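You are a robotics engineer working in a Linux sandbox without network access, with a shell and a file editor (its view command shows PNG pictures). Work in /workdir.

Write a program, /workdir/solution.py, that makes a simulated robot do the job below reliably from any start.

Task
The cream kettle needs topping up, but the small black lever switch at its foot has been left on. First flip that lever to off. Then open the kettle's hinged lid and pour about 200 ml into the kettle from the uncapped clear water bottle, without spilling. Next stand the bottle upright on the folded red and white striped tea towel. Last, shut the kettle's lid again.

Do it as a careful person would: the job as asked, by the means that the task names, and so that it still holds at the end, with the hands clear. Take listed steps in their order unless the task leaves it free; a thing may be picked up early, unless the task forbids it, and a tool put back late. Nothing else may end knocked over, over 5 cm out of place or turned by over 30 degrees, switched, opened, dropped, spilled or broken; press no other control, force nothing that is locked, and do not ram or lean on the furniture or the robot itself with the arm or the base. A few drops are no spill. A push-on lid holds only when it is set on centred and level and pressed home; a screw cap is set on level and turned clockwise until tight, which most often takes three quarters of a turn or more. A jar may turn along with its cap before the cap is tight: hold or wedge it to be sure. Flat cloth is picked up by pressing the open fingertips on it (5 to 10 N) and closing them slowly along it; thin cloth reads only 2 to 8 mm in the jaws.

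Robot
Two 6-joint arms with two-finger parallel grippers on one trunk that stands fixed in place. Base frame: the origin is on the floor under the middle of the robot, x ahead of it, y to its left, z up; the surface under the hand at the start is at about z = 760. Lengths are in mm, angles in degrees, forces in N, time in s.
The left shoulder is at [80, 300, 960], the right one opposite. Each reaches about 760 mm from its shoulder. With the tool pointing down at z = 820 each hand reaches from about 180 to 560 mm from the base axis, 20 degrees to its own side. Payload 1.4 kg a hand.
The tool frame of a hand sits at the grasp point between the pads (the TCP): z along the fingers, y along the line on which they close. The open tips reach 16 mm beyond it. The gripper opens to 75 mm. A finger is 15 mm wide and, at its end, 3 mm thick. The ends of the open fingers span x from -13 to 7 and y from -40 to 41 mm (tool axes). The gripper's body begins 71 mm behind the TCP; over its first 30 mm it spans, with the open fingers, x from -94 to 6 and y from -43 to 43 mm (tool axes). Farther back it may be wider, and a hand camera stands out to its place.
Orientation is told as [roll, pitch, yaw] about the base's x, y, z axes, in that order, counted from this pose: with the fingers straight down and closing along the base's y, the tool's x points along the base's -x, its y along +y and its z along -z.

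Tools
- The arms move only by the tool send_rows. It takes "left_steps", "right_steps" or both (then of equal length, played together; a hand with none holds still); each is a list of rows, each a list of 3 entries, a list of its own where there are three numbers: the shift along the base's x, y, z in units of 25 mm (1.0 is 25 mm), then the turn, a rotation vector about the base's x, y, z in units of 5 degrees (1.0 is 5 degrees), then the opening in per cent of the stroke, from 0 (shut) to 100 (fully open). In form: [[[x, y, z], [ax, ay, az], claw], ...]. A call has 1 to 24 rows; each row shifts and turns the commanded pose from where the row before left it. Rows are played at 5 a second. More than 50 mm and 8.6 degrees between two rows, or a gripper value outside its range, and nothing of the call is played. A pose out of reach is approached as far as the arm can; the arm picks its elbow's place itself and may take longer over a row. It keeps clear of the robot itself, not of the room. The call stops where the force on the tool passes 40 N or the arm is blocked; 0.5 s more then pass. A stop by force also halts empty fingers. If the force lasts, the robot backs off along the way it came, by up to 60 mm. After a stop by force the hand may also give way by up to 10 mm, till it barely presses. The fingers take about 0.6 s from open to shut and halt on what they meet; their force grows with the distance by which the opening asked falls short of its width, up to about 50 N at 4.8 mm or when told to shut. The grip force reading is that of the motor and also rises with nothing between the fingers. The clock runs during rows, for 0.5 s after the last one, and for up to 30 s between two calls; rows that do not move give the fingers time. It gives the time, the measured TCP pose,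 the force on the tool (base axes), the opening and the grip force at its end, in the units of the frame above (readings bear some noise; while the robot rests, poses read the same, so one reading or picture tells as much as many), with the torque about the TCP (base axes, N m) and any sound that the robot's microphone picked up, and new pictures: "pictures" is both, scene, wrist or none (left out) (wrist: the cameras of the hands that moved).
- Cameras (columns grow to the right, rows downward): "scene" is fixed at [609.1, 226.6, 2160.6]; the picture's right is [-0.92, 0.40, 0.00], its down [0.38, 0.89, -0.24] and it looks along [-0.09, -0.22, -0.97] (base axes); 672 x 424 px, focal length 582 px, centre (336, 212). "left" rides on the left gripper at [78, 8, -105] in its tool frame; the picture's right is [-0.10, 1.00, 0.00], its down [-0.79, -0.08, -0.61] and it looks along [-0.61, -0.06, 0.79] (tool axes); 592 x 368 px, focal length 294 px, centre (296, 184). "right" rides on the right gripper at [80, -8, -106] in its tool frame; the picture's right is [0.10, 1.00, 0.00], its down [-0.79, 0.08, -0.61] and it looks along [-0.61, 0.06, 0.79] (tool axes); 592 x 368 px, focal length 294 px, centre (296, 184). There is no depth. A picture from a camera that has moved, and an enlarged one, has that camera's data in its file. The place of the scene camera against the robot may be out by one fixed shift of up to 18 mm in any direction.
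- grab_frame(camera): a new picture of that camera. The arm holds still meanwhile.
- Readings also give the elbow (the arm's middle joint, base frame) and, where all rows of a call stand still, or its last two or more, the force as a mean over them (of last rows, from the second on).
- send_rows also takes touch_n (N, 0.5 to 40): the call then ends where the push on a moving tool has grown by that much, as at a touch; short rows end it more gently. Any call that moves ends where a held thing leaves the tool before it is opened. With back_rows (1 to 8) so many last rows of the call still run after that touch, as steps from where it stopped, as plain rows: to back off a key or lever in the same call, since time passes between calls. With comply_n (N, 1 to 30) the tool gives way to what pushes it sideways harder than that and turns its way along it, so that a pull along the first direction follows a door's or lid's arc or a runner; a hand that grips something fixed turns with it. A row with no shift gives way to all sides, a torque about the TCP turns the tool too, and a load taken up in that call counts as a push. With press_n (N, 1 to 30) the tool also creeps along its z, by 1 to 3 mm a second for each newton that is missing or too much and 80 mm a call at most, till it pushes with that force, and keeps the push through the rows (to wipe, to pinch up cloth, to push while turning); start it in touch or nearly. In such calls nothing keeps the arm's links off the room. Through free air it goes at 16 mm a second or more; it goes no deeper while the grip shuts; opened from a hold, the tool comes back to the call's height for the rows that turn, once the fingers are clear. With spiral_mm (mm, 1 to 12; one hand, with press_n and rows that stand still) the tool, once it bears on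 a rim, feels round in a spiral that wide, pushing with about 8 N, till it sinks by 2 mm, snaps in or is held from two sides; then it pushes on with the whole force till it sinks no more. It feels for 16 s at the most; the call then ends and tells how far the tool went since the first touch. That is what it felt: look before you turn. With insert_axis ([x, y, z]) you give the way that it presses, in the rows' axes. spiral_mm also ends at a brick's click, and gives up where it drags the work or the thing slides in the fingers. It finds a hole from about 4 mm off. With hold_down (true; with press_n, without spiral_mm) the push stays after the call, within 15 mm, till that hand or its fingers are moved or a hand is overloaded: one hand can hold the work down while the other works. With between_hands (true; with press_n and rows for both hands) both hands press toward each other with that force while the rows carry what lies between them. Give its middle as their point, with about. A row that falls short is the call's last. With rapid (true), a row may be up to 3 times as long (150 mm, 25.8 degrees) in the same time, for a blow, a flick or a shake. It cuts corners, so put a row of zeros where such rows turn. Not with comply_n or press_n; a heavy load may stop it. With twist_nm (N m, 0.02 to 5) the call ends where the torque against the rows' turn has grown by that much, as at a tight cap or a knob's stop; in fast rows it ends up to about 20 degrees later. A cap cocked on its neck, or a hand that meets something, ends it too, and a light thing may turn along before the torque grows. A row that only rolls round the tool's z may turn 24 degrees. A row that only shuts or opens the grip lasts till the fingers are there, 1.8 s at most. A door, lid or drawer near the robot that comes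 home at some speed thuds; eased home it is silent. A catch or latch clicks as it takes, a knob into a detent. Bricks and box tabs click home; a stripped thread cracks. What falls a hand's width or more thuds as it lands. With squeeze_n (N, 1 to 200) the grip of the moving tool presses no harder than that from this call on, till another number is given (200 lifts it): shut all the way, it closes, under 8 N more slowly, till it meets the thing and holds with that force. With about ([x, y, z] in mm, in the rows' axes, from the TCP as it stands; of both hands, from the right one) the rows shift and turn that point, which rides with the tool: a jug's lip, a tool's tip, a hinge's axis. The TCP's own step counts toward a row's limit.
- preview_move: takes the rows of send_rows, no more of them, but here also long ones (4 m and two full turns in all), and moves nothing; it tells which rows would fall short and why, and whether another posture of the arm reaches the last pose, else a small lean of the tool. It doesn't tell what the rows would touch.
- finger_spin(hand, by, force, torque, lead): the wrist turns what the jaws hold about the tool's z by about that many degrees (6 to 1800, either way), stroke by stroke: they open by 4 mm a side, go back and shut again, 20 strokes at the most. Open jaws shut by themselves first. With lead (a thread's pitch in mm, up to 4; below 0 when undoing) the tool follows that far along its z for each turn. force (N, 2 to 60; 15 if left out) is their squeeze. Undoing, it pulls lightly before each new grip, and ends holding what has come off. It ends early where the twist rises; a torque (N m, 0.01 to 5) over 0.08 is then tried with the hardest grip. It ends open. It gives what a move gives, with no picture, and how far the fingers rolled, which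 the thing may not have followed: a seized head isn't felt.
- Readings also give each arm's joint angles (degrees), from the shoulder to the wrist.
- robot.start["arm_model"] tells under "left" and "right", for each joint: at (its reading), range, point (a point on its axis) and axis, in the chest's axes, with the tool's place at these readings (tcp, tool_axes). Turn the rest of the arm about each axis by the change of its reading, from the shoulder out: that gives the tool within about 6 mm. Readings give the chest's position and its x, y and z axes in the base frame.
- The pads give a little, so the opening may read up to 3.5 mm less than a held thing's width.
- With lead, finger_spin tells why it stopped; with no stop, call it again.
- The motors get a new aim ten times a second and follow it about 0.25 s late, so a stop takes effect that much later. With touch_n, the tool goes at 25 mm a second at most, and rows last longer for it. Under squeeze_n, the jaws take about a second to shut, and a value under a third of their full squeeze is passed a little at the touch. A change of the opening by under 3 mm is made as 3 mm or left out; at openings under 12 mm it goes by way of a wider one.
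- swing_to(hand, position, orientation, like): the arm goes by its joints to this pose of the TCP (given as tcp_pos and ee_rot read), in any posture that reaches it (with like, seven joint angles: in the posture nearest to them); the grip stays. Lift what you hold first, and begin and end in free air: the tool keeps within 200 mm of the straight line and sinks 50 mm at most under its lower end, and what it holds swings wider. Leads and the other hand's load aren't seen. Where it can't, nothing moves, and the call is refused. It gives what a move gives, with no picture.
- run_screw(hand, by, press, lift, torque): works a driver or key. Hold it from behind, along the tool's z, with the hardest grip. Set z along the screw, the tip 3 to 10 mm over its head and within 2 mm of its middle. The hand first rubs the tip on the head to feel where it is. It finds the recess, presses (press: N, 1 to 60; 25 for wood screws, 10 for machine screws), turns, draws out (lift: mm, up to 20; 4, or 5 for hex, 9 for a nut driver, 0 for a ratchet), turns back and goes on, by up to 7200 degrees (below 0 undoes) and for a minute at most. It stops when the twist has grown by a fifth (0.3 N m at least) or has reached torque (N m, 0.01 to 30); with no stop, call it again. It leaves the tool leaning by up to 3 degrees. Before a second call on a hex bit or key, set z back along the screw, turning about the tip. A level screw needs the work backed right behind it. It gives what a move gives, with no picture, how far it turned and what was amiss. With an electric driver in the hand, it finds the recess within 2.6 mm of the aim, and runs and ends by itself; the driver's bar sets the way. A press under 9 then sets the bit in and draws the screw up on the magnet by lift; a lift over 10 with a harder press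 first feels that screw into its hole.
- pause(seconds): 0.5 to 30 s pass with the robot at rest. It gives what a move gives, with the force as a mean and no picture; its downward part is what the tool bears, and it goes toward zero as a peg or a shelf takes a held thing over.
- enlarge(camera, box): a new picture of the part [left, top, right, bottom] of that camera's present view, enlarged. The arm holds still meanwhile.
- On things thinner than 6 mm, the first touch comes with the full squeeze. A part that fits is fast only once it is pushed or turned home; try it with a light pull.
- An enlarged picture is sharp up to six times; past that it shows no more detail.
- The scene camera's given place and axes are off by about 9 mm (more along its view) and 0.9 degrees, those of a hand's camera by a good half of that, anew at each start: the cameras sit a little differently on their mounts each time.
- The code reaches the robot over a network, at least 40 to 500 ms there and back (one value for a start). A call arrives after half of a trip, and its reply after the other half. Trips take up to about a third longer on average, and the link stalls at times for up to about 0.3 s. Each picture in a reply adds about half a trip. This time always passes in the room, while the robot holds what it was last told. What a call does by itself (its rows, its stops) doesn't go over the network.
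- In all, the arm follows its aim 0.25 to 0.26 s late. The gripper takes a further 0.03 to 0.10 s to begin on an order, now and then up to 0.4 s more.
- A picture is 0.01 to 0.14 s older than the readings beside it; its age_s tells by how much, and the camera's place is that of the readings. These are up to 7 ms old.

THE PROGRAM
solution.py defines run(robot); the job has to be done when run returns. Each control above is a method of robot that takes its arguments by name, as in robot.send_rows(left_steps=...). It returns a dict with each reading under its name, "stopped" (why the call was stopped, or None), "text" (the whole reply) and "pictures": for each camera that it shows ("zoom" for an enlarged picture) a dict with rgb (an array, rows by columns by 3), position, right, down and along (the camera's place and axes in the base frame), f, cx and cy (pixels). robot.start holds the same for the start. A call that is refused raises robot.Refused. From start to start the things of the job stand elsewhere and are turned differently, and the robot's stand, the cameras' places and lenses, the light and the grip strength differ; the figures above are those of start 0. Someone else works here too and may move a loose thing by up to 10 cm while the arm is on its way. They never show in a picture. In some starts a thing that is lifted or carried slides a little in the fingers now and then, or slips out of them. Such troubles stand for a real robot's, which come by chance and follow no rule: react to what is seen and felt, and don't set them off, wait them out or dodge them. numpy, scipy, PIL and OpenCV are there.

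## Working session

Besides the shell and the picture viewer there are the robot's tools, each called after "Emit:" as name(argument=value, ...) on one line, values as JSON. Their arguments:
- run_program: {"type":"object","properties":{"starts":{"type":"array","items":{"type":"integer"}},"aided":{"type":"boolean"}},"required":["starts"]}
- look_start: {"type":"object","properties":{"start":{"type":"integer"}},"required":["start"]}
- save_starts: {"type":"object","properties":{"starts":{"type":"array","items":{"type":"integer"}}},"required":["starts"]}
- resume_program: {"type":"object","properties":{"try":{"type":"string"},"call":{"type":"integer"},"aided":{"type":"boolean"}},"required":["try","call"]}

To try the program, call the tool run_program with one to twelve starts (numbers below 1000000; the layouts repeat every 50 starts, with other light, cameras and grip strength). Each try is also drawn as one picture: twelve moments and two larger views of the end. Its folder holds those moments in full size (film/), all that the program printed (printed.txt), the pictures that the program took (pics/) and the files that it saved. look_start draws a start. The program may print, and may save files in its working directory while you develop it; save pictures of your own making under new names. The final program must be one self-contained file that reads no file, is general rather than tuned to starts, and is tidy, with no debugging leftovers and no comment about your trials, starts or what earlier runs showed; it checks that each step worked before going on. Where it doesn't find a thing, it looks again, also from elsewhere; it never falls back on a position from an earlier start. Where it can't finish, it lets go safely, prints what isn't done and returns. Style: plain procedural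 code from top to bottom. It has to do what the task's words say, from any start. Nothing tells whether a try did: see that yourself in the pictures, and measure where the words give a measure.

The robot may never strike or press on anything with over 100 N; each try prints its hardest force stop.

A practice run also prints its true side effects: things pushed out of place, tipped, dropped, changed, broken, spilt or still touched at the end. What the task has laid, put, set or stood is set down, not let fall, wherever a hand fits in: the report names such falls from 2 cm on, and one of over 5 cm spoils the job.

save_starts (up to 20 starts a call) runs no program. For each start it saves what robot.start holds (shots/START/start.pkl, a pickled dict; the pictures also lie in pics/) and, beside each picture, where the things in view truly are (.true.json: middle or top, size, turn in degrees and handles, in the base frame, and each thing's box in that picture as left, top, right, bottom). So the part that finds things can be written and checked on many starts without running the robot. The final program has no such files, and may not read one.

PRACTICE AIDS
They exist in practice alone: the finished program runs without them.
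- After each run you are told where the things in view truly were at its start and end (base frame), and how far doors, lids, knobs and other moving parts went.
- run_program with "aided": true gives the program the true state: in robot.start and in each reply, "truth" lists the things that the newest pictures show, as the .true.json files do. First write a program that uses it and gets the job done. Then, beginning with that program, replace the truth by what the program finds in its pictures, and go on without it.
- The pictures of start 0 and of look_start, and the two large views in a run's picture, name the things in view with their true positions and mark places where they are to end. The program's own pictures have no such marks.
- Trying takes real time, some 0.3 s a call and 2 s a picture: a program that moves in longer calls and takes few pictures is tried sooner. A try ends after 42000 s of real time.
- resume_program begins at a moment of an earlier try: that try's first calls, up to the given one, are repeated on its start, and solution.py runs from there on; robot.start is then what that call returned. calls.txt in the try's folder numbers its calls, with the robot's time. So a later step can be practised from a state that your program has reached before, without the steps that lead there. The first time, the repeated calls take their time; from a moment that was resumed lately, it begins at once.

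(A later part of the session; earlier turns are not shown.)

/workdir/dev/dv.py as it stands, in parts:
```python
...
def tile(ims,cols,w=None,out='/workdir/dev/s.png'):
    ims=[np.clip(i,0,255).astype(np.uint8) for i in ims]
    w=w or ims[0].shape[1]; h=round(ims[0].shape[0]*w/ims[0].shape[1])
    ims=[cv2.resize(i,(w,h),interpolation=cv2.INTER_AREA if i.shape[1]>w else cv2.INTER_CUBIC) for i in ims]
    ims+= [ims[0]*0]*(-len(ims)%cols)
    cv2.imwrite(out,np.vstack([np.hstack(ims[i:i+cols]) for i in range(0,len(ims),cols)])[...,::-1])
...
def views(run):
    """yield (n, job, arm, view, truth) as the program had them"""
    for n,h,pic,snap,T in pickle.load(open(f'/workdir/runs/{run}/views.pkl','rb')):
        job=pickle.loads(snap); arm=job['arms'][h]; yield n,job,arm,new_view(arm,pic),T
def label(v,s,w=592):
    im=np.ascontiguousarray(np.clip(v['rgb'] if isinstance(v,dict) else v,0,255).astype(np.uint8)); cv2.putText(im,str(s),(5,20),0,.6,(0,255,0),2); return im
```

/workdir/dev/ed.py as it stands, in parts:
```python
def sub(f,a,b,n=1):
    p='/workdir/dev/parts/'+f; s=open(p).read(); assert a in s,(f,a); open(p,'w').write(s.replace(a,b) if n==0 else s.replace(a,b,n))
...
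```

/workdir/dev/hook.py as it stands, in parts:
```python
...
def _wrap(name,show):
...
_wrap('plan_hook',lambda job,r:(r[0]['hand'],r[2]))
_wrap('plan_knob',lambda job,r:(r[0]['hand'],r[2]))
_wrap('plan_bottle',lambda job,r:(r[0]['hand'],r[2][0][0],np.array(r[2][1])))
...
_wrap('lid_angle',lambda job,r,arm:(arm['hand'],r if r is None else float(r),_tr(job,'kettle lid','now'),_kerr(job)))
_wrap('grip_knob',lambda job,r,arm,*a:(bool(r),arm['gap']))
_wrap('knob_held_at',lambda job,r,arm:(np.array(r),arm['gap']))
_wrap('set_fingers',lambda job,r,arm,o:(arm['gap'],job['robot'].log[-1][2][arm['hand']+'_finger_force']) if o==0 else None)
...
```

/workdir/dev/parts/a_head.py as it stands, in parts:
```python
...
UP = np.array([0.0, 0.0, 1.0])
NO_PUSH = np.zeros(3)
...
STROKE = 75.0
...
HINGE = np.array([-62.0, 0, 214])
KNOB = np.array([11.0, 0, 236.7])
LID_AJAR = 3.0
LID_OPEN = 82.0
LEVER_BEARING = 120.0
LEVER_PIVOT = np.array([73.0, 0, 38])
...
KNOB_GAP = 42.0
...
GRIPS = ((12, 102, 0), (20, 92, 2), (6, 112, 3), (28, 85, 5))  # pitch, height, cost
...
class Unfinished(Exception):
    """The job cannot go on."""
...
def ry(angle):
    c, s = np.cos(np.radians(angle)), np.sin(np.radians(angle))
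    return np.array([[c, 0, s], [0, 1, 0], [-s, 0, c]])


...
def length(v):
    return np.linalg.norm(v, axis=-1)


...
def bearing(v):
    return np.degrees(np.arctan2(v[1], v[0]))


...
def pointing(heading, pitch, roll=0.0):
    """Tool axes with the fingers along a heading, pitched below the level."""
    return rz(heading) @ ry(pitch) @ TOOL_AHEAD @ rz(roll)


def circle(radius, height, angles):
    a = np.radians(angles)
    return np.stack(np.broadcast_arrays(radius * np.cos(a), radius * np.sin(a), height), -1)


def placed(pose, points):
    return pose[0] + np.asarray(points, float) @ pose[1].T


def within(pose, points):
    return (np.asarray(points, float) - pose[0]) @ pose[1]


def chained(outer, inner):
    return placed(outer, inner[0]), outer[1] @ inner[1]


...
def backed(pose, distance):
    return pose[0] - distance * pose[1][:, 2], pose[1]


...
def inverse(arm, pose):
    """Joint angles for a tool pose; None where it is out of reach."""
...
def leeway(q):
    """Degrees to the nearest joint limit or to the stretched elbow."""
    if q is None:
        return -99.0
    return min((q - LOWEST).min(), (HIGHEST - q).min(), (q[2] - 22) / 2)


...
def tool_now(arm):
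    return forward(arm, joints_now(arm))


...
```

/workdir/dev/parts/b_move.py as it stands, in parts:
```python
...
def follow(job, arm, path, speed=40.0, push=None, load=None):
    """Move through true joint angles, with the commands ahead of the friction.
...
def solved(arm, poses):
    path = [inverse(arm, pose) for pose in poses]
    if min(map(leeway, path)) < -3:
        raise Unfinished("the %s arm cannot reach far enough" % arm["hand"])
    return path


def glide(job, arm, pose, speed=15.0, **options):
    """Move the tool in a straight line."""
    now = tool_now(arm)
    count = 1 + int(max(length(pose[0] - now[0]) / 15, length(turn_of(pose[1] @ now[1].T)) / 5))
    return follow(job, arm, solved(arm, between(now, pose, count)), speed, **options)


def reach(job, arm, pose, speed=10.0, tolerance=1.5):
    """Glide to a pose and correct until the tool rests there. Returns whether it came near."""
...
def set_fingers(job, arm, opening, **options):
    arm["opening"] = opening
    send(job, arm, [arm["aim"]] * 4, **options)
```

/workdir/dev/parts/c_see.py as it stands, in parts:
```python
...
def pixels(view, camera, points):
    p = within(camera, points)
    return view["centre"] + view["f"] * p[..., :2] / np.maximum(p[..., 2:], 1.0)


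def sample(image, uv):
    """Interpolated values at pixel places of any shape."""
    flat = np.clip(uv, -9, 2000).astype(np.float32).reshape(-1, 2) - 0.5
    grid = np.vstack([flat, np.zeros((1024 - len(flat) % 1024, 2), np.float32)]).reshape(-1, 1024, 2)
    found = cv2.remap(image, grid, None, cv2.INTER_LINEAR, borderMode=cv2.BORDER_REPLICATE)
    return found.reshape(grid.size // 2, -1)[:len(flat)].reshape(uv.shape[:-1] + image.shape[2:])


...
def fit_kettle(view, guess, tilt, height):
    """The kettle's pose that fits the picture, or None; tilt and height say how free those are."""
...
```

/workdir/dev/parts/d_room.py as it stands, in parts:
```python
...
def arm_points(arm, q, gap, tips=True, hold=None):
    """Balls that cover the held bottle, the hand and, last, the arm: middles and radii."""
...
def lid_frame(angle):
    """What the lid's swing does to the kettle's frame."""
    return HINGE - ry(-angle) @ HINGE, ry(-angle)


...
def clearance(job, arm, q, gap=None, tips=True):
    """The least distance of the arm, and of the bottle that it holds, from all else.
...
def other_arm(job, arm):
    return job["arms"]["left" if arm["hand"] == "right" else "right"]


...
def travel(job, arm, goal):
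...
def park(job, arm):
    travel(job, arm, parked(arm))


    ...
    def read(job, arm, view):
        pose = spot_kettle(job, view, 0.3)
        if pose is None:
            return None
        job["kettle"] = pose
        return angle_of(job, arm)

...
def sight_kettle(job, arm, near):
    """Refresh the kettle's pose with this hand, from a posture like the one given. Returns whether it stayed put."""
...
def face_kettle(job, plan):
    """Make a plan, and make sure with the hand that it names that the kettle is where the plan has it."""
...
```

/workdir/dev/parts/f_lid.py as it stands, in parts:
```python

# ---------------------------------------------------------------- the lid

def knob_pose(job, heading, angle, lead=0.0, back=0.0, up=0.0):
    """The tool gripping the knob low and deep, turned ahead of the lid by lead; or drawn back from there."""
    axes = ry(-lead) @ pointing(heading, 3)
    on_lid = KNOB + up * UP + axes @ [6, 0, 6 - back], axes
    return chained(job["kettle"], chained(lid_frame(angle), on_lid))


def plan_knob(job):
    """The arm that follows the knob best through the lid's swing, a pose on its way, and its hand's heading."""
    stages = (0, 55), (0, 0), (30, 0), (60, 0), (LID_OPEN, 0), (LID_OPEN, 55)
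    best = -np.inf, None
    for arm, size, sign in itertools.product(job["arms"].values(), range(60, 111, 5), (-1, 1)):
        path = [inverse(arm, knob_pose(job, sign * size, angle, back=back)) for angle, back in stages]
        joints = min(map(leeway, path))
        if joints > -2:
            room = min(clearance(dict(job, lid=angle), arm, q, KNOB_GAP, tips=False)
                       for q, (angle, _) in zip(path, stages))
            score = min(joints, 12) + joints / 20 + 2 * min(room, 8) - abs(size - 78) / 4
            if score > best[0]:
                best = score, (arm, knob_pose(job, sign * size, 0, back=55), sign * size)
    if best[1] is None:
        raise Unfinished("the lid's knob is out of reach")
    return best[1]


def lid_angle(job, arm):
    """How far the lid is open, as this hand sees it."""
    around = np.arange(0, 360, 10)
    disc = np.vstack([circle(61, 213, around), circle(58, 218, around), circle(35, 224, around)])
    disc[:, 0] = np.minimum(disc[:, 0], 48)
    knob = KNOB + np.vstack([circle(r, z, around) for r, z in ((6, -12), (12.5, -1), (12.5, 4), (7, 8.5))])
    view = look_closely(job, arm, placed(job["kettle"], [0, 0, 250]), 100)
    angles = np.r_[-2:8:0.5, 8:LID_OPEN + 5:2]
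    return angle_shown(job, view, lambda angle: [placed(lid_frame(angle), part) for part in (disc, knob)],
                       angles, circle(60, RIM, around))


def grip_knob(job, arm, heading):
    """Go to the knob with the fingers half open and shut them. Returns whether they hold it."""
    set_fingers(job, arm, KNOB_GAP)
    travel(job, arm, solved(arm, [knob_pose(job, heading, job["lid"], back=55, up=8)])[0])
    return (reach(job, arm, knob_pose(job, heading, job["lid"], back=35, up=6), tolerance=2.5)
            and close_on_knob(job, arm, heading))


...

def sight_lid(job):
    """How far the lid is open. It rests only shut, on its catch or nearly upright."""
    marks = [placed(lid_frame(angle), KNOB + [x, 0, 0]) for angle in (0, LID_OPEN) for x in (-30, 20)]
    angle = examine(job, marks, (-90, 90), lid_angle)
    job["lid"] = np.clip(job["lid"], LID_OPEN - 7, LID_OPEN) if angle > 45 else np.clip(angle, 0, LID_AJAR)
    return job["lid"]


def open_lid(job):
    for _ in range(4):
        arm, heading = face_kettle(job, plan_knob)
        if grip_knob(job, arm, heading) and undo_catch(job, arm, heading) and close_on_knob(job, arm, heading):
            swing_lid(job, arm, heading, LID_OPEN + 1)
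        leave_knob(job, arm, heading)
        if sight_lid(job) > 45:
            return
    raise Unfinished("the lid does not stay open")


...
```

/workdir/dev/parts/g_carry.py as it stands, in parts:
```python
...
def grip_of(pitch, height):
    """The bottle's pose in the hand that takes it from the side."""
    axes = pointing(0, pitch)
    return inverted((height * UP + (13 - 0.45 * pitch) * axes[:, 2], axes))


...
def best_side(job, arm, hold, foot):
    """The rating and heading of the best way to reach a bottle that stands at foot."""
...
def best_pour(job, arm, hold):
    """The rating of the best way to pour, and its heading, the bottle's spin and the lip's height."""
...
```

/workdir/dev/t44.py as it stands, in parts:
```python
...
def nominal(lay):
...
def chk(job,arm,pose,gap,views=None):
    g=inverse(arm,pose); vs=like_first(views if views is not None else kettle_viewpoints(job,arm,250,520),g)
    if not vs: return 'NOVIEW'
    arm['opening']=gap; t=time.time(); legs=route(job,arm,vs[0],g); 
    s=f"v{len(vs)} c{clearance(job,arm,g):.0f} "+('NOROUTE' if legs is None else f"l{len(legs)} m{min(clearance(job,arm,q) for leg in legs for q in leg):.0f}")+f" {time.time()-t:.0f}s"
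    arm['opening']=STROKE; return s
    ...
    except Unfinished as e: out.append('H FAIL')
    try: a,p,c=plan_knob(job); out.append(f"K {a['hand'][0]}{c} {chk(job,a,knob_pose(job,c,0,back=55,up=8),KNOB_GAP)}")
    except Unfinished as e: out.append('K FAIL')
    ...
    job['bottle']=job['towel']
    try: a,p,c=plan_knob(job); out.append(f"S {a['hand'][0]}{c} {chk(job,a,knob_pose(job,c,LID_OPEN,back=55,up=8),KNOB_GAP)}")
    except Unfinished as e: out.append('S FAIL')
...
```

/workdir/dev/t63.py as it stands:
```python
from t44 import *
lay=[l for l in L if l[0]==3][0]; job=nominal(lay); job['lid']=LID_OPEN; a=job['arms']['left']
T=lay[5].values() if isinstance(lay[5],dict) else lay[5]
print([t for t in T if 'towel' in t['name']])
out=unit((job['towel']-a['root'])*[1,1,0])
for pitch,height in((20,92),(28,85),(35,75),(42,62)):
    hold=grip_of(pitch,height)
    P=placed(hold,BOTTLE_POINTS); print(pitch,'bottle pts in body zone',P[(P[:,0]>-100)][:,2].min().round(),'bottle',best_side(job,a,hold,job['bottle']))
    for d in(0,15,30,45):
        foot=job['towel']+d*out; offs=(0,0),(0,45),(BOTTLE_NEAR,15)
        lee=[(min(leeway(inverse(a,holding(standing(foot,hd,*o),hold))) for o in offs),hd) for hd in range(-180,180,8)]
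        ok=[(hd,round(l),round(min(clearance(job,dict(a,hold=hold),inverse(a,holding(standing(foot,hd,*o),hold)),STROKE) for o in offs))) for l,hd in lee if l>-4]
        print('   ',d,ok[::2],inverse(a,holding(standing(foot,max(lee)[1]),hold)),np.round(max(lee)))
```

View /workdir/dev/s.png

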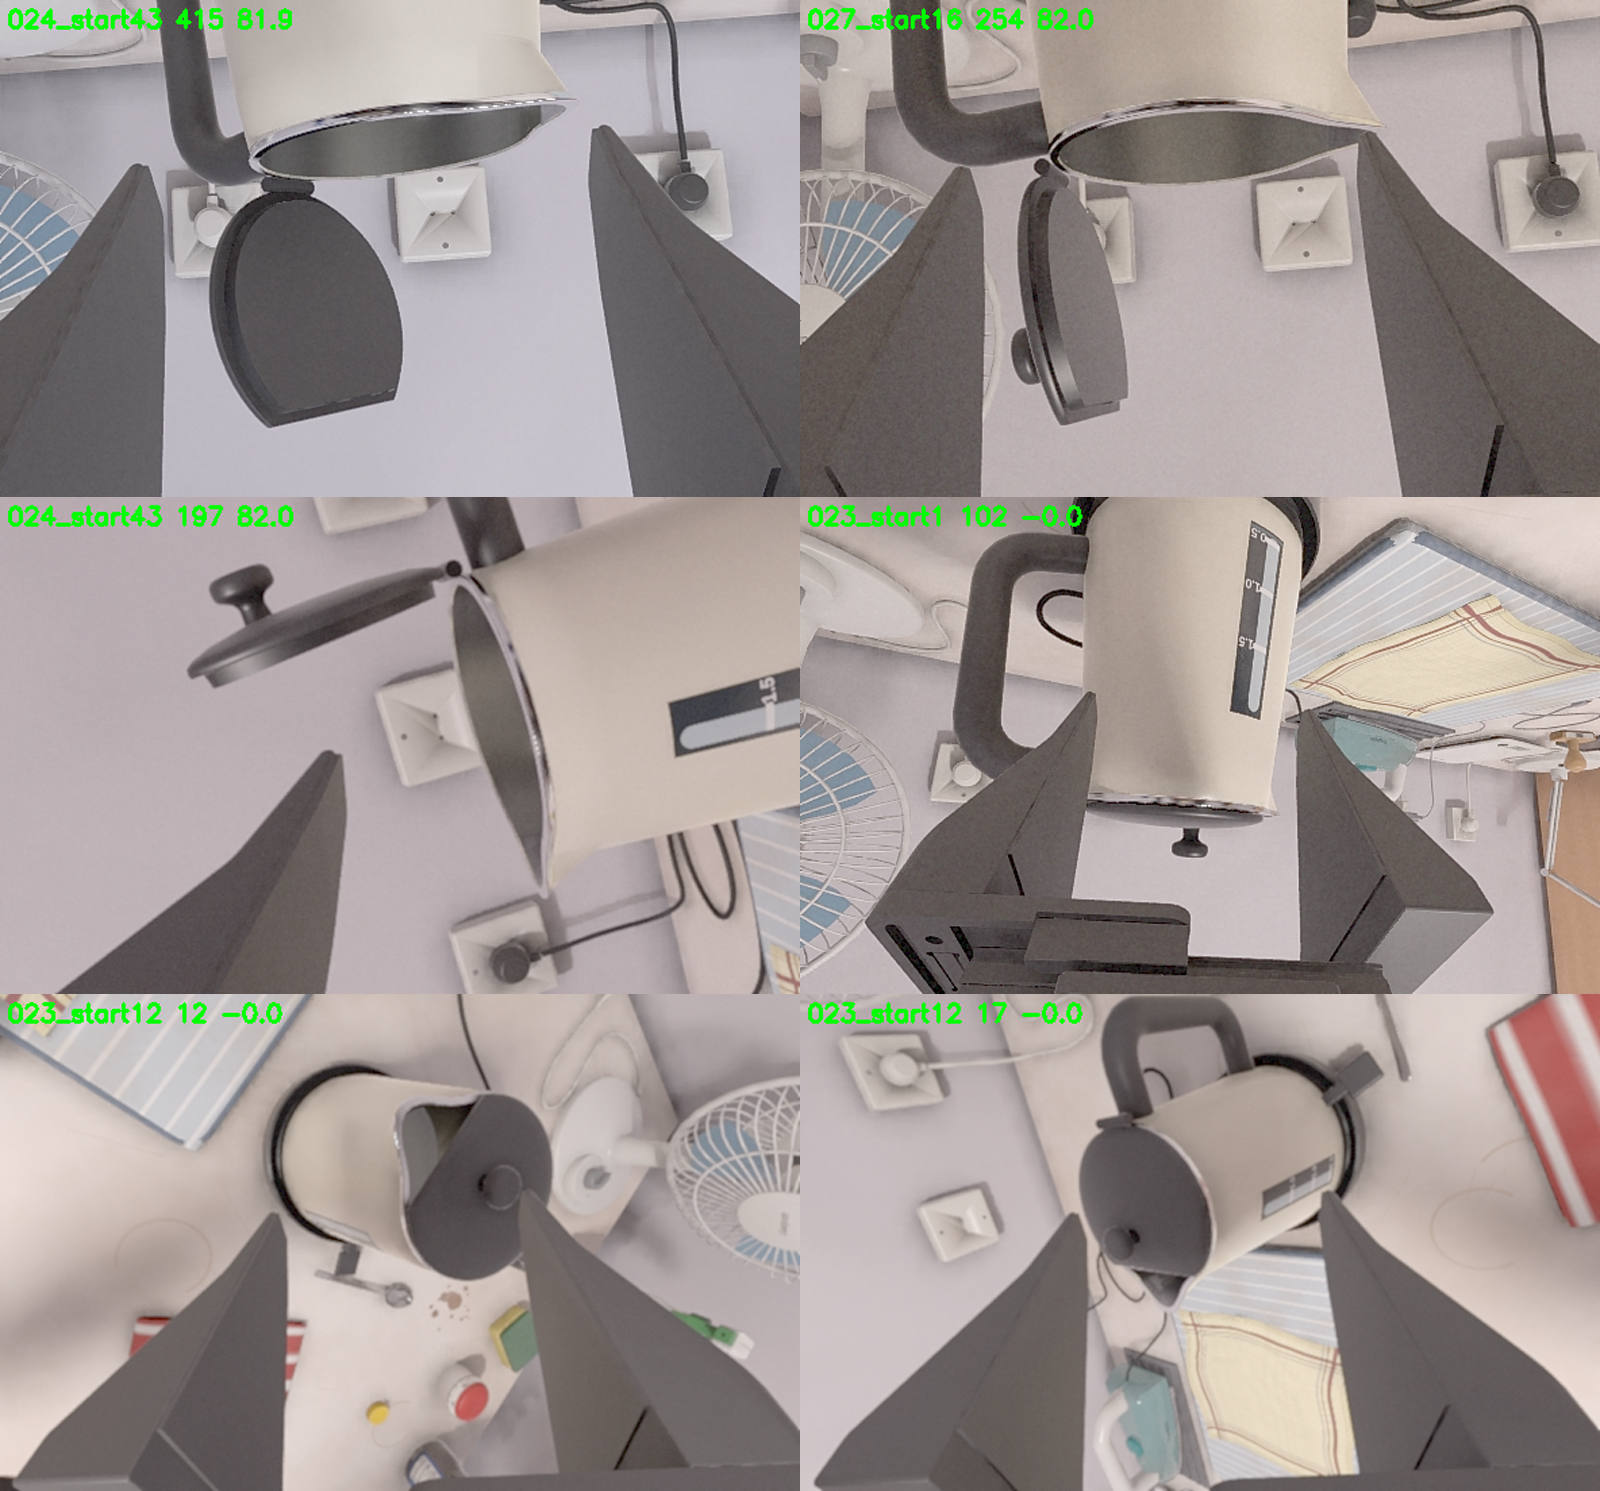

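```bash
cd /workdir/dev && export OMP_NUM_THREADS=1 && cat > t67.py <<'E'
from t44 import *
def onlid(job,g,angle,back=0): return backed(chained(job['kettle'],chained(lid_frame(angle),g)),back)
def edge(b,hd): return circle(48,214,b),pointing(hd,0,90*np.sign(-hd)*SG)
for lay in L:
    if lay[0] not in(32,17): continue
    job=nominal(lay); R,Lf=job['arms']['right'],job['arms']['left']; print(lay[0])
    for SG in(1,-1):
      for b,hd in((90,-90),(70,-90),(70,-105),(60,-100),(60,-115)):
        qs=[inverse(R,onlid(job,edge(b,hd),a,k)) for a,k in((12,55),(12,0),(24,0),(50,0),(83,0),(83,55))]
        if min(map(leeway,qs))>-5: print(' edge',SG,b,hd,np.round([leeway(q) for q in qs]),np.round([clearance(dict(job,lid=a),R,q,30,False) for q,a in zip(qs,(12,12,24,50,83,83))]),qs[1],qs[4])
    for depth in(6,0,-4):
        for hd in(-95,-100,-105,-110):
            def kp(lead): ax=ry(-lead)@pointing(hd,3); return KNOB+ax@[6,0,depth],ax
            print(' twist',depth,hd,np.round([leeway(inverse(R,onlid(job,kp(l),a))) for l,a in((0,0),(14,0),(28,0),(28,6))]),end='')
        print()
    for SG in(1,-1):
        q=inverse(R,onlid(job,edge(70,-95),24))
        if leeway(q)>0: R['resting']=arm_points(R,q,30); break
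    for depth,up,pitch in((6,0,3),(-4,0,3),(-4,5,-5)):
        for hd in(180,-170,-160,-150,-140):
            ax=pointing(hd,pitch); g=KNOB+up*UP+ax@[6,0,depth],ax
            qs=[inverse(Lf,onlid(job,g,a)) for a in(3,20,24)]
            print(' hold',depth,up,hd,np.round([leeway(q) for q in qs]),[round(clearance(dict(job,lid=a),Lf,q,42,False)) for q,a in zip(qs,(3,20,24)) if q is not None])
E
python3 t67.py
```

```text
17
 edge -1 90 -90 [33. 32. 31. 29. 25. 35.] [67. 12. 13. 21. 21. 69.] [ 37.8  49.9  86.  -45.9   7.2 -78. ] [ 28.   46.2  72.1 -28.3  17.   -7. ]
 edge -1 70 -90 [34. 32. 31. 28. 24. 34.] [65. 11. 14. 20. 20. 66.] [ 39.6  49.7  85.4 -45.1   5.4 -78. ] [ 28.3  45.8  69.  -24.8  16.7  -7. ]
 edge -1 70 -105 [38. 29. 27. 22. 12. 24.] [68. 13. 17. 21. 21. 68.] [ 44.2  51.3  79.  -37.2 -13.9 -77.6] [ 29.3  50.6  46.7   8.1  13.4 -10.9]
 edge -1 60 -100 [39. 29. 28. 24. 16. 27.] [66. 12. 17. 20. 20. 66.] [ 43.6  50.9  80.5 -39.3  -8.4 -77.9] [29.1 48.6 53.  -1.3 14.4 -9.7]
 twist 6 -95 [17. 16. 15. 14.] twist 6 -100 [17. 16. 15. 14.] twist 6 -105 [16. 15. 13. 12.] twist 6 -110 [15. 14. 11.  9.]
 twist 0 -95 [19. 18. 17. 16.] twist 0 -100 [19. 18. 17. 15.] twist 0 -105 [18. 17. 15. 14.] twist 0 -110 [17. 15. 13. 12.]
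 twist -4 -95 [20. 19. 18. 17.] twist -4 -100 [20. 19. 18. 17.] twist -4 -105 [19. 18. 17. 15.] twist -4 -110 [18. 17. 15. 13.]
 hold 6 0 180 [37. 24. 20.] [-14, -7, -12]
 hold 6 0 -170 [39. 28. 24.] [-15, -9, -13]
 hold 6 0 -160 [41. 30. 27.] [-13, -9, -12]
 hold 6 0 -150 [41. 31. 28.] [-14, -10, -13]
 hold 6 0 -140 [41. 31. 28.] [-24, -23, -13]
 hold -4 0 180 [38. 25. 21.] [-5, 0, -4]
 hold -4 0 -170 [41. 29. 25.] [-11, -3, -7]
 hold -4 0 -160 [42. 32. 28.] [-18, -6, -12]
 hold -4 0 -150 [43. 33. 29.] [-17, -8, -13]
 hold -4 0 -140 [42. 33. 30.] [-24, -22, -13]
 hold -4 5 180 [38. 30. 27.] [-7, -2, -5]
 hold -4 5 -170 [36. 34. 30.] [-12, -5, -9]
 hold -4 5 -160 [35. 36. 33.] [-17, -7, -13]
 hold -4 5 -150 [34. 37. 34.] [-15, -8, -13]
 hold -4 5 -140 [34. 37. 34.] [-33, -32, -27]
32
 edge -1 90 -90 [37. 28. 27. 23. 16. 28.] [65. 12. 13. 21. 21. 69.] [ 27.   54.2  77.6 -41.8  18.  -78. ] [ 18.2  56.6  53.  -19.7  26.8  -7. ]
 edge -1 70 -90 [37. 28. 27. 23. 13. 26.] [65. 11. 14. 20. 20. 66.] [ 28.8  53.4  78.3 -41.7  16.2 -78. ] [ 18.6  56.8  49.  -15.8  26.4  -7. ]
 twist 6 -95 [ 9.  6.  3. -2.] twist 6 -100 [ 10.   7.   3. -99.] twist 6 -105 [ 10.   7.   2. -99.] twist 6 -110 [ 10.   6. -99. -99.]
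 twist 0 -95 [11.  9.  7.  5.] twist 0 -100 [12. 10.  7.  4.] twist 0 -105 [12. 10.  6.  2.] twist 0 -110 [ 12.   9.   4. -99.]
 twist -4 -95 [13. 11.  9.  7.] twist -4 -100 [14. 12.  9.  7.] twist -4 -105 [14. 12.  8.  5.] twist -4 -110 [14. 11.  7.  2.]
 hold 6 0 180 [ 21. -99. -99.] [-14]
 hold 6 0 -170 [ 24.   0. -99.] [-15, -9]
 hold 6 0 -160 [ 25.   7. -99.] [-13, -9]
 hold 6 0 -150 [ 25.   8. -99.] [-14, -10]
 hold 6 0 -140 [ 24.   7. -99.] [-24, -23]
 hold -4 0 180 [ 23. -99. -99.] [-5]
 hold -4 0 -170 [ 26.   6. -99.] [-11, -3]
 hold -4 0 -160 [ 27.  11. -99.] [-18, -6]
 hold -4 0 -150 [27. 12.  2.] [-17, -8, -13]
 hold -4 0 -140 [26. 11.  0.] [-24, -22, -13]
 hold -4 5 180 [ 25.  10. -99.] [-7, -2]
 hold -4 5 -170 [28. 16.  9.] [-12, -5, -9]
 hold -4 5 -160 [30. 18. 13.] [-17, -7, -13]
 hold -4 5 -150 [30. 19. 14.] [-15, -8, -13]
 hold -4 5 -140 [29. 18. 14.] [-33, -32, -27]
```

```bash
cd /workdir/dev && export OMP_NUM_THREADS=1 && cat > t68.py <<'E'
from dv import *
def rect(run,n0,origin,ax,ay,size,sc=5):
    for n,job,arm,v,T in views(run):
        if n==n0:
            p=fit_kettle(v,job['kettle'],1,8) or job['kettle']
            x,y=np.meshgrid(np.arange(size[0]*sc)/sc,np.arange(size[1]*sc)/sc)
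            P=np.array(origin)+x[...,None]*np.array(ax)+y[...,None]*np.array(ay)
            im=sample(v['rgb'],pixels(v,v['camera'],placed(p,P))); im=label(255*(im/255)**.5,f'{run} {n}')
            for g in range(0,size[0],10):
                for h in range(0,size[1],10): cv2.circle(im,(g*sc,h*sc),2 if g%50==0 or h%50==0 else 1,(255,0,0),-1)
            print(within(p,v['camera'][0])); return im
a=rect('023_start12',12,(-50,-50,212),(1,0,0),(0,1,0),(150,100))
b=rect('023_start12',17,(-50,-50,212),(1,0,0),(0,1,0),(150,100))
c=rect('024_start43',197,(-100,0,350),(0,0,-1),(1,0,0),(150,100))
d=rect('027_start16',254,(-50,0,250),(1,0,0),(0,0,-1),(150,100))
tile([a,b,c,d],2)
E
python3 t68.py
```

```text
[166.4  69.5 399.8]
[-67.8 198.2 387.7]
[-43.6 397.9 296.7]
[ 43.  314.1 300.7]
```

View /workdir/dev/s.png

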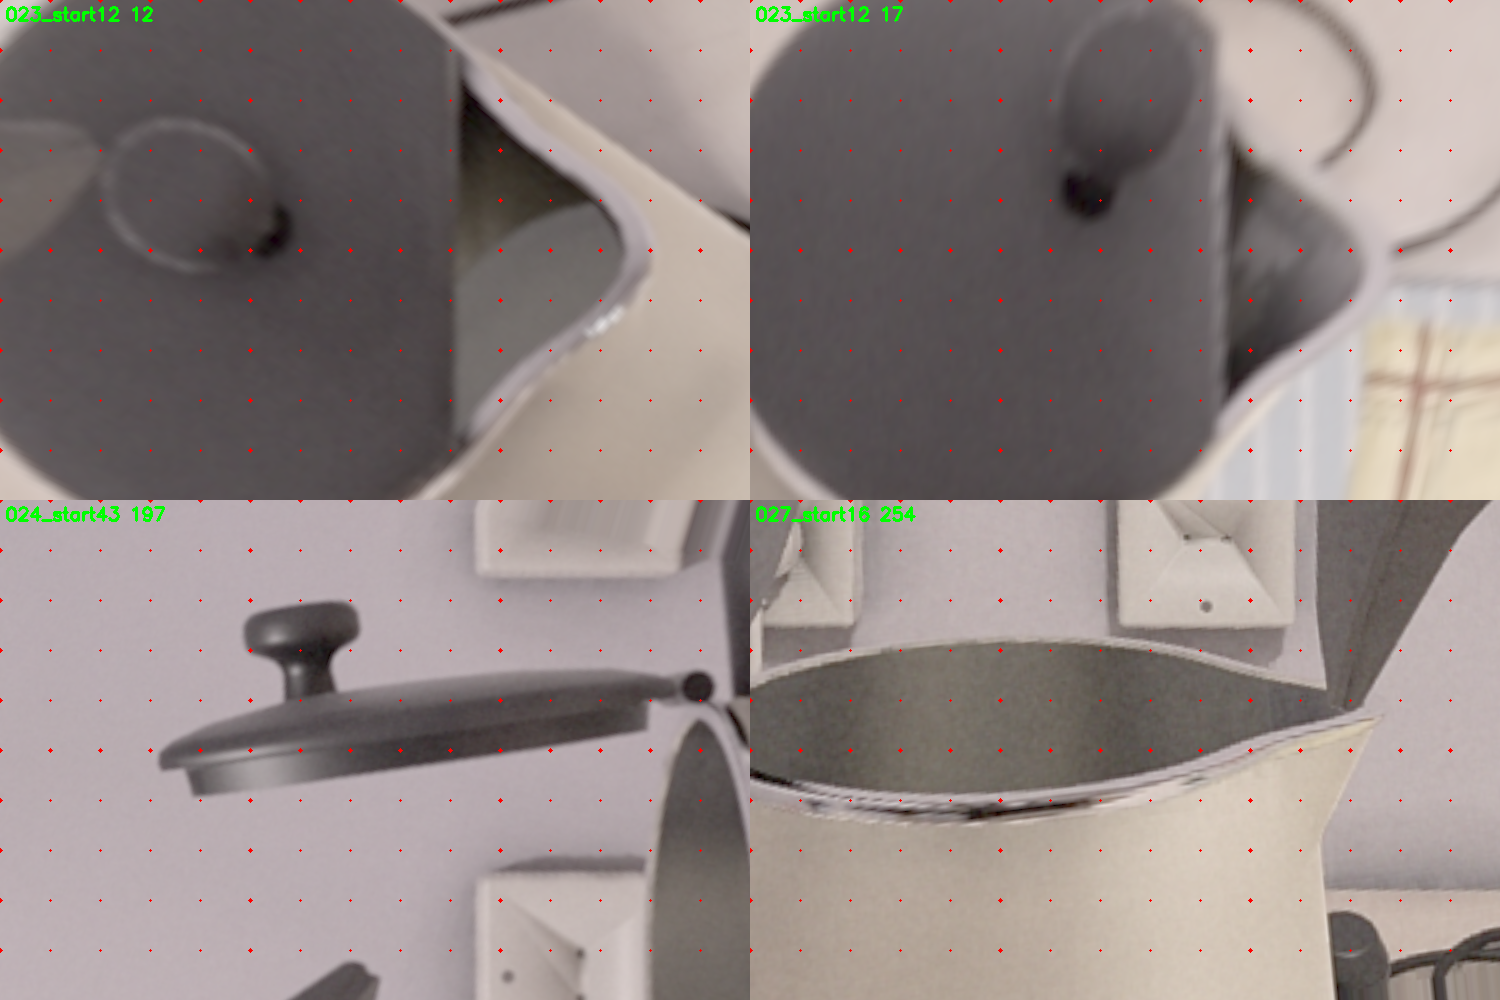

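```bash
cd /workdir/dev && export OMP_NUM_THREADS=1 && rm -rf parts_ctx7 && cp -r parts parts_ctx7 && python3 - <<'E'
from ed import *
s=open('parts/f_lid.py').read()
i=s.index('def lid_angle'); j=s.index('def grip_knob'); lid_angle=s[i:j]
i=s.index('def sight_lid'); j=s.index('def open_lid'); sight=s[i:j]
new='''

# ---------------------------------------------------------------- the lid

# Ways to hold the shut lid: the point held, the tool's axes, the TCP's offset, the least width, a cost
SIDE_GRIPS = [dict(point=KNOB, axes=pointing(heading, 3), offset=np.array([6, 0, depth]), width=15,
                   cost=abs(abs(heading) - 78) / 4 + (6 - depth) / 2)
              for heading in np.r_[-110:-59:5, 60:111:5] for depth in (6, 0)]
FRONT_GRIPS = [dict(point=KNOB, axes=pointing(heading, -5), offset=np.array([1, 0, -4]), width=15,
                    cost=abs(heading - 180) / 4) for heading in range(150, 211, 5)]
EDGE_GRIPS = [dict(point=circle(53, 216, -0.85 * heading), axes=pointing(heading, 0, 90 * np.sign(heading)),
                   offset=np.zeros(3), width=4, cost=0) for heading in (-90, 90)]


def on_lid(job, grip, angle, lead=0.0, back=0.0, up=0.0):
    """The tool holding the lid at an angle, turned ahead of it by lead; or drawn back from there."""
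    axes = ry(-lead) @ grip["axes"]
    place = grip["point"] + up * UP + axes @ (grip["offset"] - [0, 0, back])
    return chained(job["kettle"], chained(lid_frame(angle), (place, axes)))


def plan_lid(job, arms, *ways):
    """Each way is a choice of grips and an angle to swing to; the first that can be followed is taken.

    Returns the best arm for it, a pose before the lid, and the grip with that angle.
    """
    for grips, goal in ways:
        stages = [(job["lid"], 55), *((angle, 0) for angle in np.linspace(job["lid"], goal, 4)), (goal, 55)]
        best = -np.inf, None
        for arm, grip in itertools.product(arms, grips):
            poses = [on_lid(job, grip, angle, back=back) for angle, back in stages]
            path = [inverse(arm, pose) for pose in poses]
            joints = min(map(leeway, path))
            if joints > -2:
                room = min(clearance(dict(job, lid=angle), arm, q, KNOB_GAP, tips=False)
                           for q, (angle, _) in zip(path, stages))
                score = min(joints, 12) + joints / 20 + 2 * min(room, 8) - grip["cost"]
                best = max(best, (score, (arm, poses[0], (grip, goal))), key=lambda entry: entry[0])
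        if best[1] is not None:
            return best[1]
    raise Unfinished("the lid is out of reach")


''' + lid_angle + sight + '''def grip_lid(job, arm, grip):
    """Go to the lid with the fingers half open and shut them. Returns whether they hold it."""
    set_fingers(job, arm, KNOB_GAP)
    travel(job, arm, solved(arm, [on_lid(job, grip, job["lid"], back=55, up=8)])[0])
    return (reach(job, arm, on_lid(job, grip, job["lid"], back=35, up=6), tolerance=2.5)
            and close_on_lid(job, arm, grip))


def close_on_lid(job, arm, grip):
    if reach(job, arm, on_lid(job, grip, job["lid"]), 8):
        set_fingers(job, arm, 0, squeeze_n=200)
    return grip["width"] < arm["gap"] < 28


def leave_lid(job, arm, grip):
    set_fingers(job, arm, KNOB_GAP)
    glide(job, arm, on_lid(job, grip, job["lid"], back=5, up=5), 8)
    glide(job, arm, on_lid(job, grip, job["lid"], back=55, up=8))
    set_fingers(job, arm, STROKE)
    park(job, arm)


def lid_held_at(job, arm, grip):
    """The lid's angle that the hand's place stands for, and how far the hand is off its arc."""
    now = within(job["kettle"], placed(tool_now(arm), -grip["offset"]))[::2] - HINGE[::2]
    shut = (grip["point"] - HINGE)[::2]
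    return bearing(now) - bearing(shut), length(now) - length(shut)


def swing_lid(job, arm, grip, goal):
    path = [on_lid(job, grip, angle) for angle in np.linspace(job["lid"], goal, 12)[1:]]
    follow(job, arm, solved(arm, path), 8, push=NO_PUSH)
    job["lid"] = np.clip(lid_held_at(job, arm, grip)[0], 0, LID_OPEN)


def undo_catch(job, arm, grip):
    """Twist and lift the knob ever harder, leaning against the kettle's tipping, until the lid gives.

    The twist turns the knob in the fingers, so they let go of it afterwards.
    """
    before = np.array(lid_held_at(job, arm, grip))
    for step in range(1, 11):
        push = job["kettle"][1] @ [min(0.3 + 0.4 * step, 2), 0, 1.2 + 0.3 * step]
        glide(job, arm, on_lid(job, grip, 0, min(4 * step, 28)), 8, push=push)
        angle, astray = lid_held_at(job, arm, grip) - before
        if arm["gap"] < 15 or astray < -15 or (angle > 5 and astray > -3):
            break
    glide(job, arm, tool_now(arm), 8, push=NO_PUSH)
    set_fingers(job, arm, KNOB_GAP)
    job["lid"] = LID_AJAR
    return angle > 5


def hand_lid_over(job, helper, taker):
    """Where the knob's arc leads out of reach, one hand raises the lid a little and the other takes its edge."""
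    _, (knob, _) = face_kettle(job, lambda job: plan_lid(job, [helper], (FRONT_GRIPS, LID_RAISED)))
    if not grip_lid(job, helper, knob):
        return leave_lid(job, helper, knob)
    swing_lid(job, helper, knob, LID_RAISED)
    _, pose, (edge, _) = plan_lid(job, [taker], (EDGE_GRIPS, LID_OPEN))
    sight_kettle(job, taker, inverse(taker, pose))
    held = grip_lid(job, taker, edge)
    leave_lid(job, helper, knob)
    if held:
        swing_lid(job, taker, edge, LID_OPEN + 1)
    leave_lid(job, taker, edge)


def open_lid(job):
    ways = (SIDE_GRIPS, LID_OPEN), (SIDE_GRIPS, LID_LOW)
    for _ in range(4):
        arm, (grip, goal) = face_kettle(job, lambda job: plan_lid(job, job["arms"].values(), *ways))
        undone = grip_lid(job, arm, grip) and undo_catch(job, arm, grip)
        if undone and goal == LID_OPEN and close_on_lid(job, arm, grip):
            swing_lid(job, arm, grip, LID_OPEN + 1)
        leave_lid(job, arm, grip)
        if undone and goal == LID_LOW:
            hand_lid_over(job, other_arm(job, arm), arm)
        if sight_lid(job) > 45:
            return
    raise Unfinished("the lid does not stay open")


def shut_lid(job):
    """Lower the lid by its knob, or by its edge until the knob is in reach, and press it home."""
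    ways = (SIDE_GRIPS, 1), (EDGE_GRIPS, LID_LOW)
    sight_lid(job)
    for _ in range(5):
        arm, (grip, goal) = face_kettle(job, lambda job: plan_lid(job, job["arms"].values(), *ways))
        job["clicked"] = False
        if grip_lid(job, arm, grip):
            swing_lid(job, arm, grip, goal)
            if goal < LID_LOW:
                for force in (2, 4, 7, 11, 16):
                    if not job["clicked"] and arm["gap"] > 15:
                        glide(job, arm, on_lid(job, grip, 0), 15, push=-force * UP)
                glide(job, arm, on_lid(job, grip, 0), 15, push=NO_PUSH)
        leave_lid(job, arm, grip)
        if sight_lid(job) < (45 if job["clicked"] else 1):
            return
    raise Unfinished("the lid does not latch")
'''
open('parts/f_lid.py','w').write(new)
sub('a_head.py','LID_OPEN = 82.0\n','LID_LOW = 14.0\nLID_RAISED = 24.0\nLID_OPEN = 82.0\n')
h=open('hook.py').read()
h=h.replace("_wrap('plan_knob',lambda job,r:(r[0]['hand'],r[2]))","_wrap('plan_lid',lambda job,r,*a:(r[0]['hand'],round(bearing(r[2][0]['axes'][:,2])),r[2][0]['offset'],r[2][1]))").replace("'grip_knob'","'grip_lid'").replace("_wrap('knob_held_at',lambda job,r,arm:","_wrap('lid_held_at',lambda job,r,arm,g:")
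open('hook.py','w').write(h)
t=open('t44.py').read()
t=t.replace("""a,p,c=plan_knob(job); out.append(f"K {a['hand'][0]}{c} {chk(job,a,knob_pose(job,c,0,back=55,up=8),KNOB_GAP)}")""","""a,p,(c,g)=plan_lid(job,job['arms'].values(),(SIDE_GRIPS,LID_OPEN),(SIDE_GRIPS,LID_LOW)); out.append(f"K {a['hand'][0]}{bearing(c['axes'][:,2]):.0f} d{c['offset'][2]} {g:.0f} {chk(job,a,on_lid(job,c,0,back=55,up=8),KNOB_GAP)}")""")
t=t.replace("""a,p,c=plan_knob(job); out.append(f"S {a['hand'][0]}{c} {chk(job,a,knob_pose(job,c,LID_OPEN,back=55,up=8),KNOB_GAP)}")""","""a,p,(c,g)=plan_lid(job,job['arms'].values(),(SIDE_GRIPS,1),(EDGE_GRIPS,LID_LOW)); out.append(f"S {a['hand'][0]}{bearing(c['axes'][:,2]):.0f} d{c['offset'][2]} {g:.0f} {chk(job,a,on_lid(job,c,LID_OPEN,back=55,up=8),KNOB_GAP)}")""")
open('t44.py','w').write(t)
E
(python3 t44.py 0 2 > /tmp/a.txt 2>&1 &  python3 t44.py 1 2 > /tmp/b.txt 2>&1; wait); sort -n /tmp/a.txt /tmp/b.txt | sed -E 's/ [0-9]+s//g; s/ v[0-9]+ / /g' | awk '{k=$0; sub(/^ *[0-9]+/,"",k); print}' | cut -c1-170 | grep -E "^ ?(3|17|32|44|45|46|0|1|2) |FAIL|NO|d0"
```

```text
 0 | H r20 c35 l1 m35 | K r-80 d6 82 c9 l2 m9 | B r r17 [292, 90, 75] c28 l2 m27 | S r-85 d6 1 c9 l2 m9
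 1 | H r20 c35 l1 m35 | K r-80 d6 82 c9 l2 m9 | B r r17 [303, 60, 60] c33 l1 m33 | S r-80 d6 1 c9 l2 m9
 2 | H r20 c18 l1 m18 | K r-80 d6 82 c9 l2 m9 | B r r17 [303, 60, 60] c33 l1 m33 | S r-80 d6 1 c9 l2 m9
 3 | H l20 c35 l2 m35 | K l-85 d6 82 c9 l2 m9 | B FAIL | S l-85 d6 1 c9 l2 m9
17 | H r20 c35 l1 m35 | K r-80 d0 82 c10 l2 m10 | B l r14 [403, -90, 75] c19 l2 m19 | S r-90 d0 1 c10 l2 m10
32 | H r30 c29 l1 m29 | K r-95 d0 14 c10 l2 m10 | B l r17 [414, -90, 75] c28 l3 m28 | S r-90 d0.0 14 c31 l2 m31
44 | H r30 c35 l1 m35 | K r-95 d0 14 c10 l2 m10 | B l r17 [414, -90, 75] c28 l3 m28 | S r-90 d0.0 14 c31 l2 m31
45 | H r30 c35 l1 m35 | K r-95 d0 14 c10 l2 m10 | B l r17 [414, -90, 75] c28 l3 m28 | S r-90 d0.0 14 c31 l2 m31
46 | H r20 c35 l1 m35 | K r-80 d6 82 c9 l2 m9 | B r r11 [303, 90, 75] c33 l1 m33 | S r-80 d6 1 c9 l2 m9
```

```bash
cd /workdir/dev && export OMP_NUM_THREADS=1 && python3 t63.py | cut -c1-260; python3 - <<'E'
from t44 import *
lay=[l for l in L if l[0]==3][0]; job=nominal(lay); job['lid']=LID_OPEN
for h,a in job['arms'].items():
    for pitch,height,c in GRIPS:
        hold=grip_of(pitch,height); print(h,pitch,np.round(best_side(job,a,hold,job['bottle'])),np.round(best_side(job,a,hold,job['towel'])),best_pour(job,a,hold))
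E
```

```text
[{'name': 'folded tea towel', 'centre': [234.0, 209.0, 768.0], 'size': [158.0, 164.0, 17.0], 'yaw': 51.0, 'tilt': 0, 'foot_top_z': [759.0, 777.0], 'box': [308, 183, 381, 258]}]
20 bottle pts in body zone -55.0 bottle (np.float64(5.634417659739199), 116)
    0 [] [-65.6 -59.6 182.5   4.5  55.8 -32.4] [-22.  -4.]
    15 [] [  5.8 -46.5 182.4 -11.5 -52.6  28.5] [ -7. -52.]
    30 [(-60, -1, -22)] [  6.1 -26.7 176.2 -17.5 -59.2  37.7] [ -1. -60.]
    45 [(-68, 0, -3), (4, -1, -22)] [-60.5 -15.3 168.5 -12.8  63.7 -47.3] [ 1. 12.]
28 bottle pts in body zone -67.0 bottle (np.float64(16.762057773761484), 20)
    0 [(-52, -2, -66)] [  4.8 -54.1 177.4  10.9 -47.6  35.7] [ -2. -52.]
    15 [(-68, -4, -21), (-52, -2, -54), (4, 2, -24)] [  5.1 -34.9 172.3   4.2 -53.2  45.3] [  3. -60.]
    30 [(-68, 6, -8), (-52, -1, -37), (4, 3, -24), (20, -4, -24)] [-59.4 -21.9 165.9   5.1  56.8 -54.4] [ 7. 12.]
    45 [(-76, 2, 23), (-60, 5, -18), (-44, -3, -66), (-4, 0, -24), (12, 10, -24)] [  1.7 -17.4 163.9   0.3 -55.9  51.7] [ 11. -68.]
35 bottle pts in body zone -80.0 bottle (np.float64(12.147578260153892), 20)
    0 [(-68, 0, -16), (-52, 1, -55), (-36, -4, -75), (-12, -2, -25), (4, 4, -25)] [  3.4 -38.6 170.5  15.5 -47.1  48.9] [  5. -60.]
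    15 [(-76, 0, 2), (-60, 5, -16), (-44, -1, -55), (-20, -3, -30), (-4, 1, -25), (12, 10, -25)] [-57.8 -25.7 165.   14.5  50.2 -57.3] [10. 12.]
    30 [(-84, -2, 33), (-68, 12, -10), (-52, 3, -22), (-36, -2, -101), (-12, 0, -25), (4, 6, -25), (20, 8, -25)] [  0.  -21.1 163.    9.9 -49.4  54.9] [ 12. -68.]
    45 [(-84, 3, 42), (-68, 14, 3), (-52, 5, -16), (-36, 0, -100), (-20, 0, -25), (-4, 4, -25), (12, 13, -25), (28, 4, -23)] [-54.5 -11.5 156.   14.6  52.1 -64.2] [14. 20.]
42 bottle pts in body zone -96.0 bottle (np.float64(10.290916708702113), 132)
    0 [(-84, -3, 10), (-68, 10, -11), (-52, 3, -38), (-36, -1, -90), (-12, 0, -26), (4, 6, -26), (20, 5, -26)] [  0.1 -27.4 164.6  20.3 -43.6  59.1] [ 10. -68.]
    15 [(-84, 2, 21), (-68, 12, -11), (-52, 4, -26), (-36, 1, -101), (-12, 2, -26), (4, 7, -26), (20, 11, -26)] [ -2.5 -23.3 163.1  15.5 -42.5  55.7] [ 12. -68.]
    30 [(-92, -1, 35), (-76, 16, 15), (-60, 10, -11), (-44, 4, -68), (-28, 2, -77), (-12, 4, -26), (4, 9, -26), (20, 17, -26), (36, 0, -26)] [-52.1 -14.  156.9  18.2  45.  -64.2] [17. 20.]
    45 [(-92, 3, 45), (-76, 21, 25), (-60, 12, -11), (-44, 5, -61), (-28, 2, -71), (-12, 4, -26), (4, 11, -26), (20, 20, -26), (36, 3, -20)] [ -4.9 -10.2 154.3  16.1 -44.7  62.9] [ 21. -76.]
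left 12 [-1. 68.] [ -1. -28.] (np.float64(9.78510002669698), (np.float64(282.0), 75, 75))
left 20 [  6. 116.] [ -1. -28.] (np.float64(10.81012581675003), (np.float64(326.0), 90, 75))
left 6 [-1. 68.] [ -1. -28.] (np.float64(9.889786985024749), (np.float64(337.0), 90, 75))
left 28 [17. 20.] [ -1. -28.] (10.5, (np.float64(282.0), 75, 75))
right 12 [-1. 84.] [20 92] (-1.0, None)
right 20 [-1. 84.] [20 92] (-1.0, None)
right 6 [-1. 84.] [20 92] (-1.0, None)
right 28 [-1. 84.] [ 19. 100.] (-1.0, None)
```

Emit:
look_start(start=3)

```text
t: 0.0
left_tcp_pos: [397.9, 300.0, 886.2]
left_ee_rot: [0.4, -0.3, -0.6]
left_ft_force: [0.4, 0.1, -0.7]
left_wrist_torque: [-0.02, 0.0, 0.01]
left_finger_gap: 75.0
left_finger_force: 0.0
left_joint angles: [0.3, 26.6, 0.0, 93.2, 59.9, 90.4, -0.3]
left_elbow: [198.1, 299.0, 1195.9]
right_tcp_pos: [386.7, -222.0, 885.1]
right_ee_rot: [0.3, 0.1, 0.1]
right_ft_force: [-0.6, 0.6, -0.2]
right_wrist_torque: [0.01, 0.0, -0.02]
right_finger_gap: 75.0
right_finger_force: 0.0
right_joint angles: [11.7, 26.4, 0.0, 93.8, 59.9, 89.7, 11.7]
right_elbow: [194.2, -272.1, 1197.0]
chest position: [-0.0, -0.0, 960.1]
chest axes: [[1.0, 0.0, 0.0], [0.0, 1.0, 0.0], [0.0, 0.0, 1.0]]
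pictures: runs/028_start3/pics/000_scene.png, runs/028_start3/pics/000_right.png, runs/028_start3/pics/000_left.png
```

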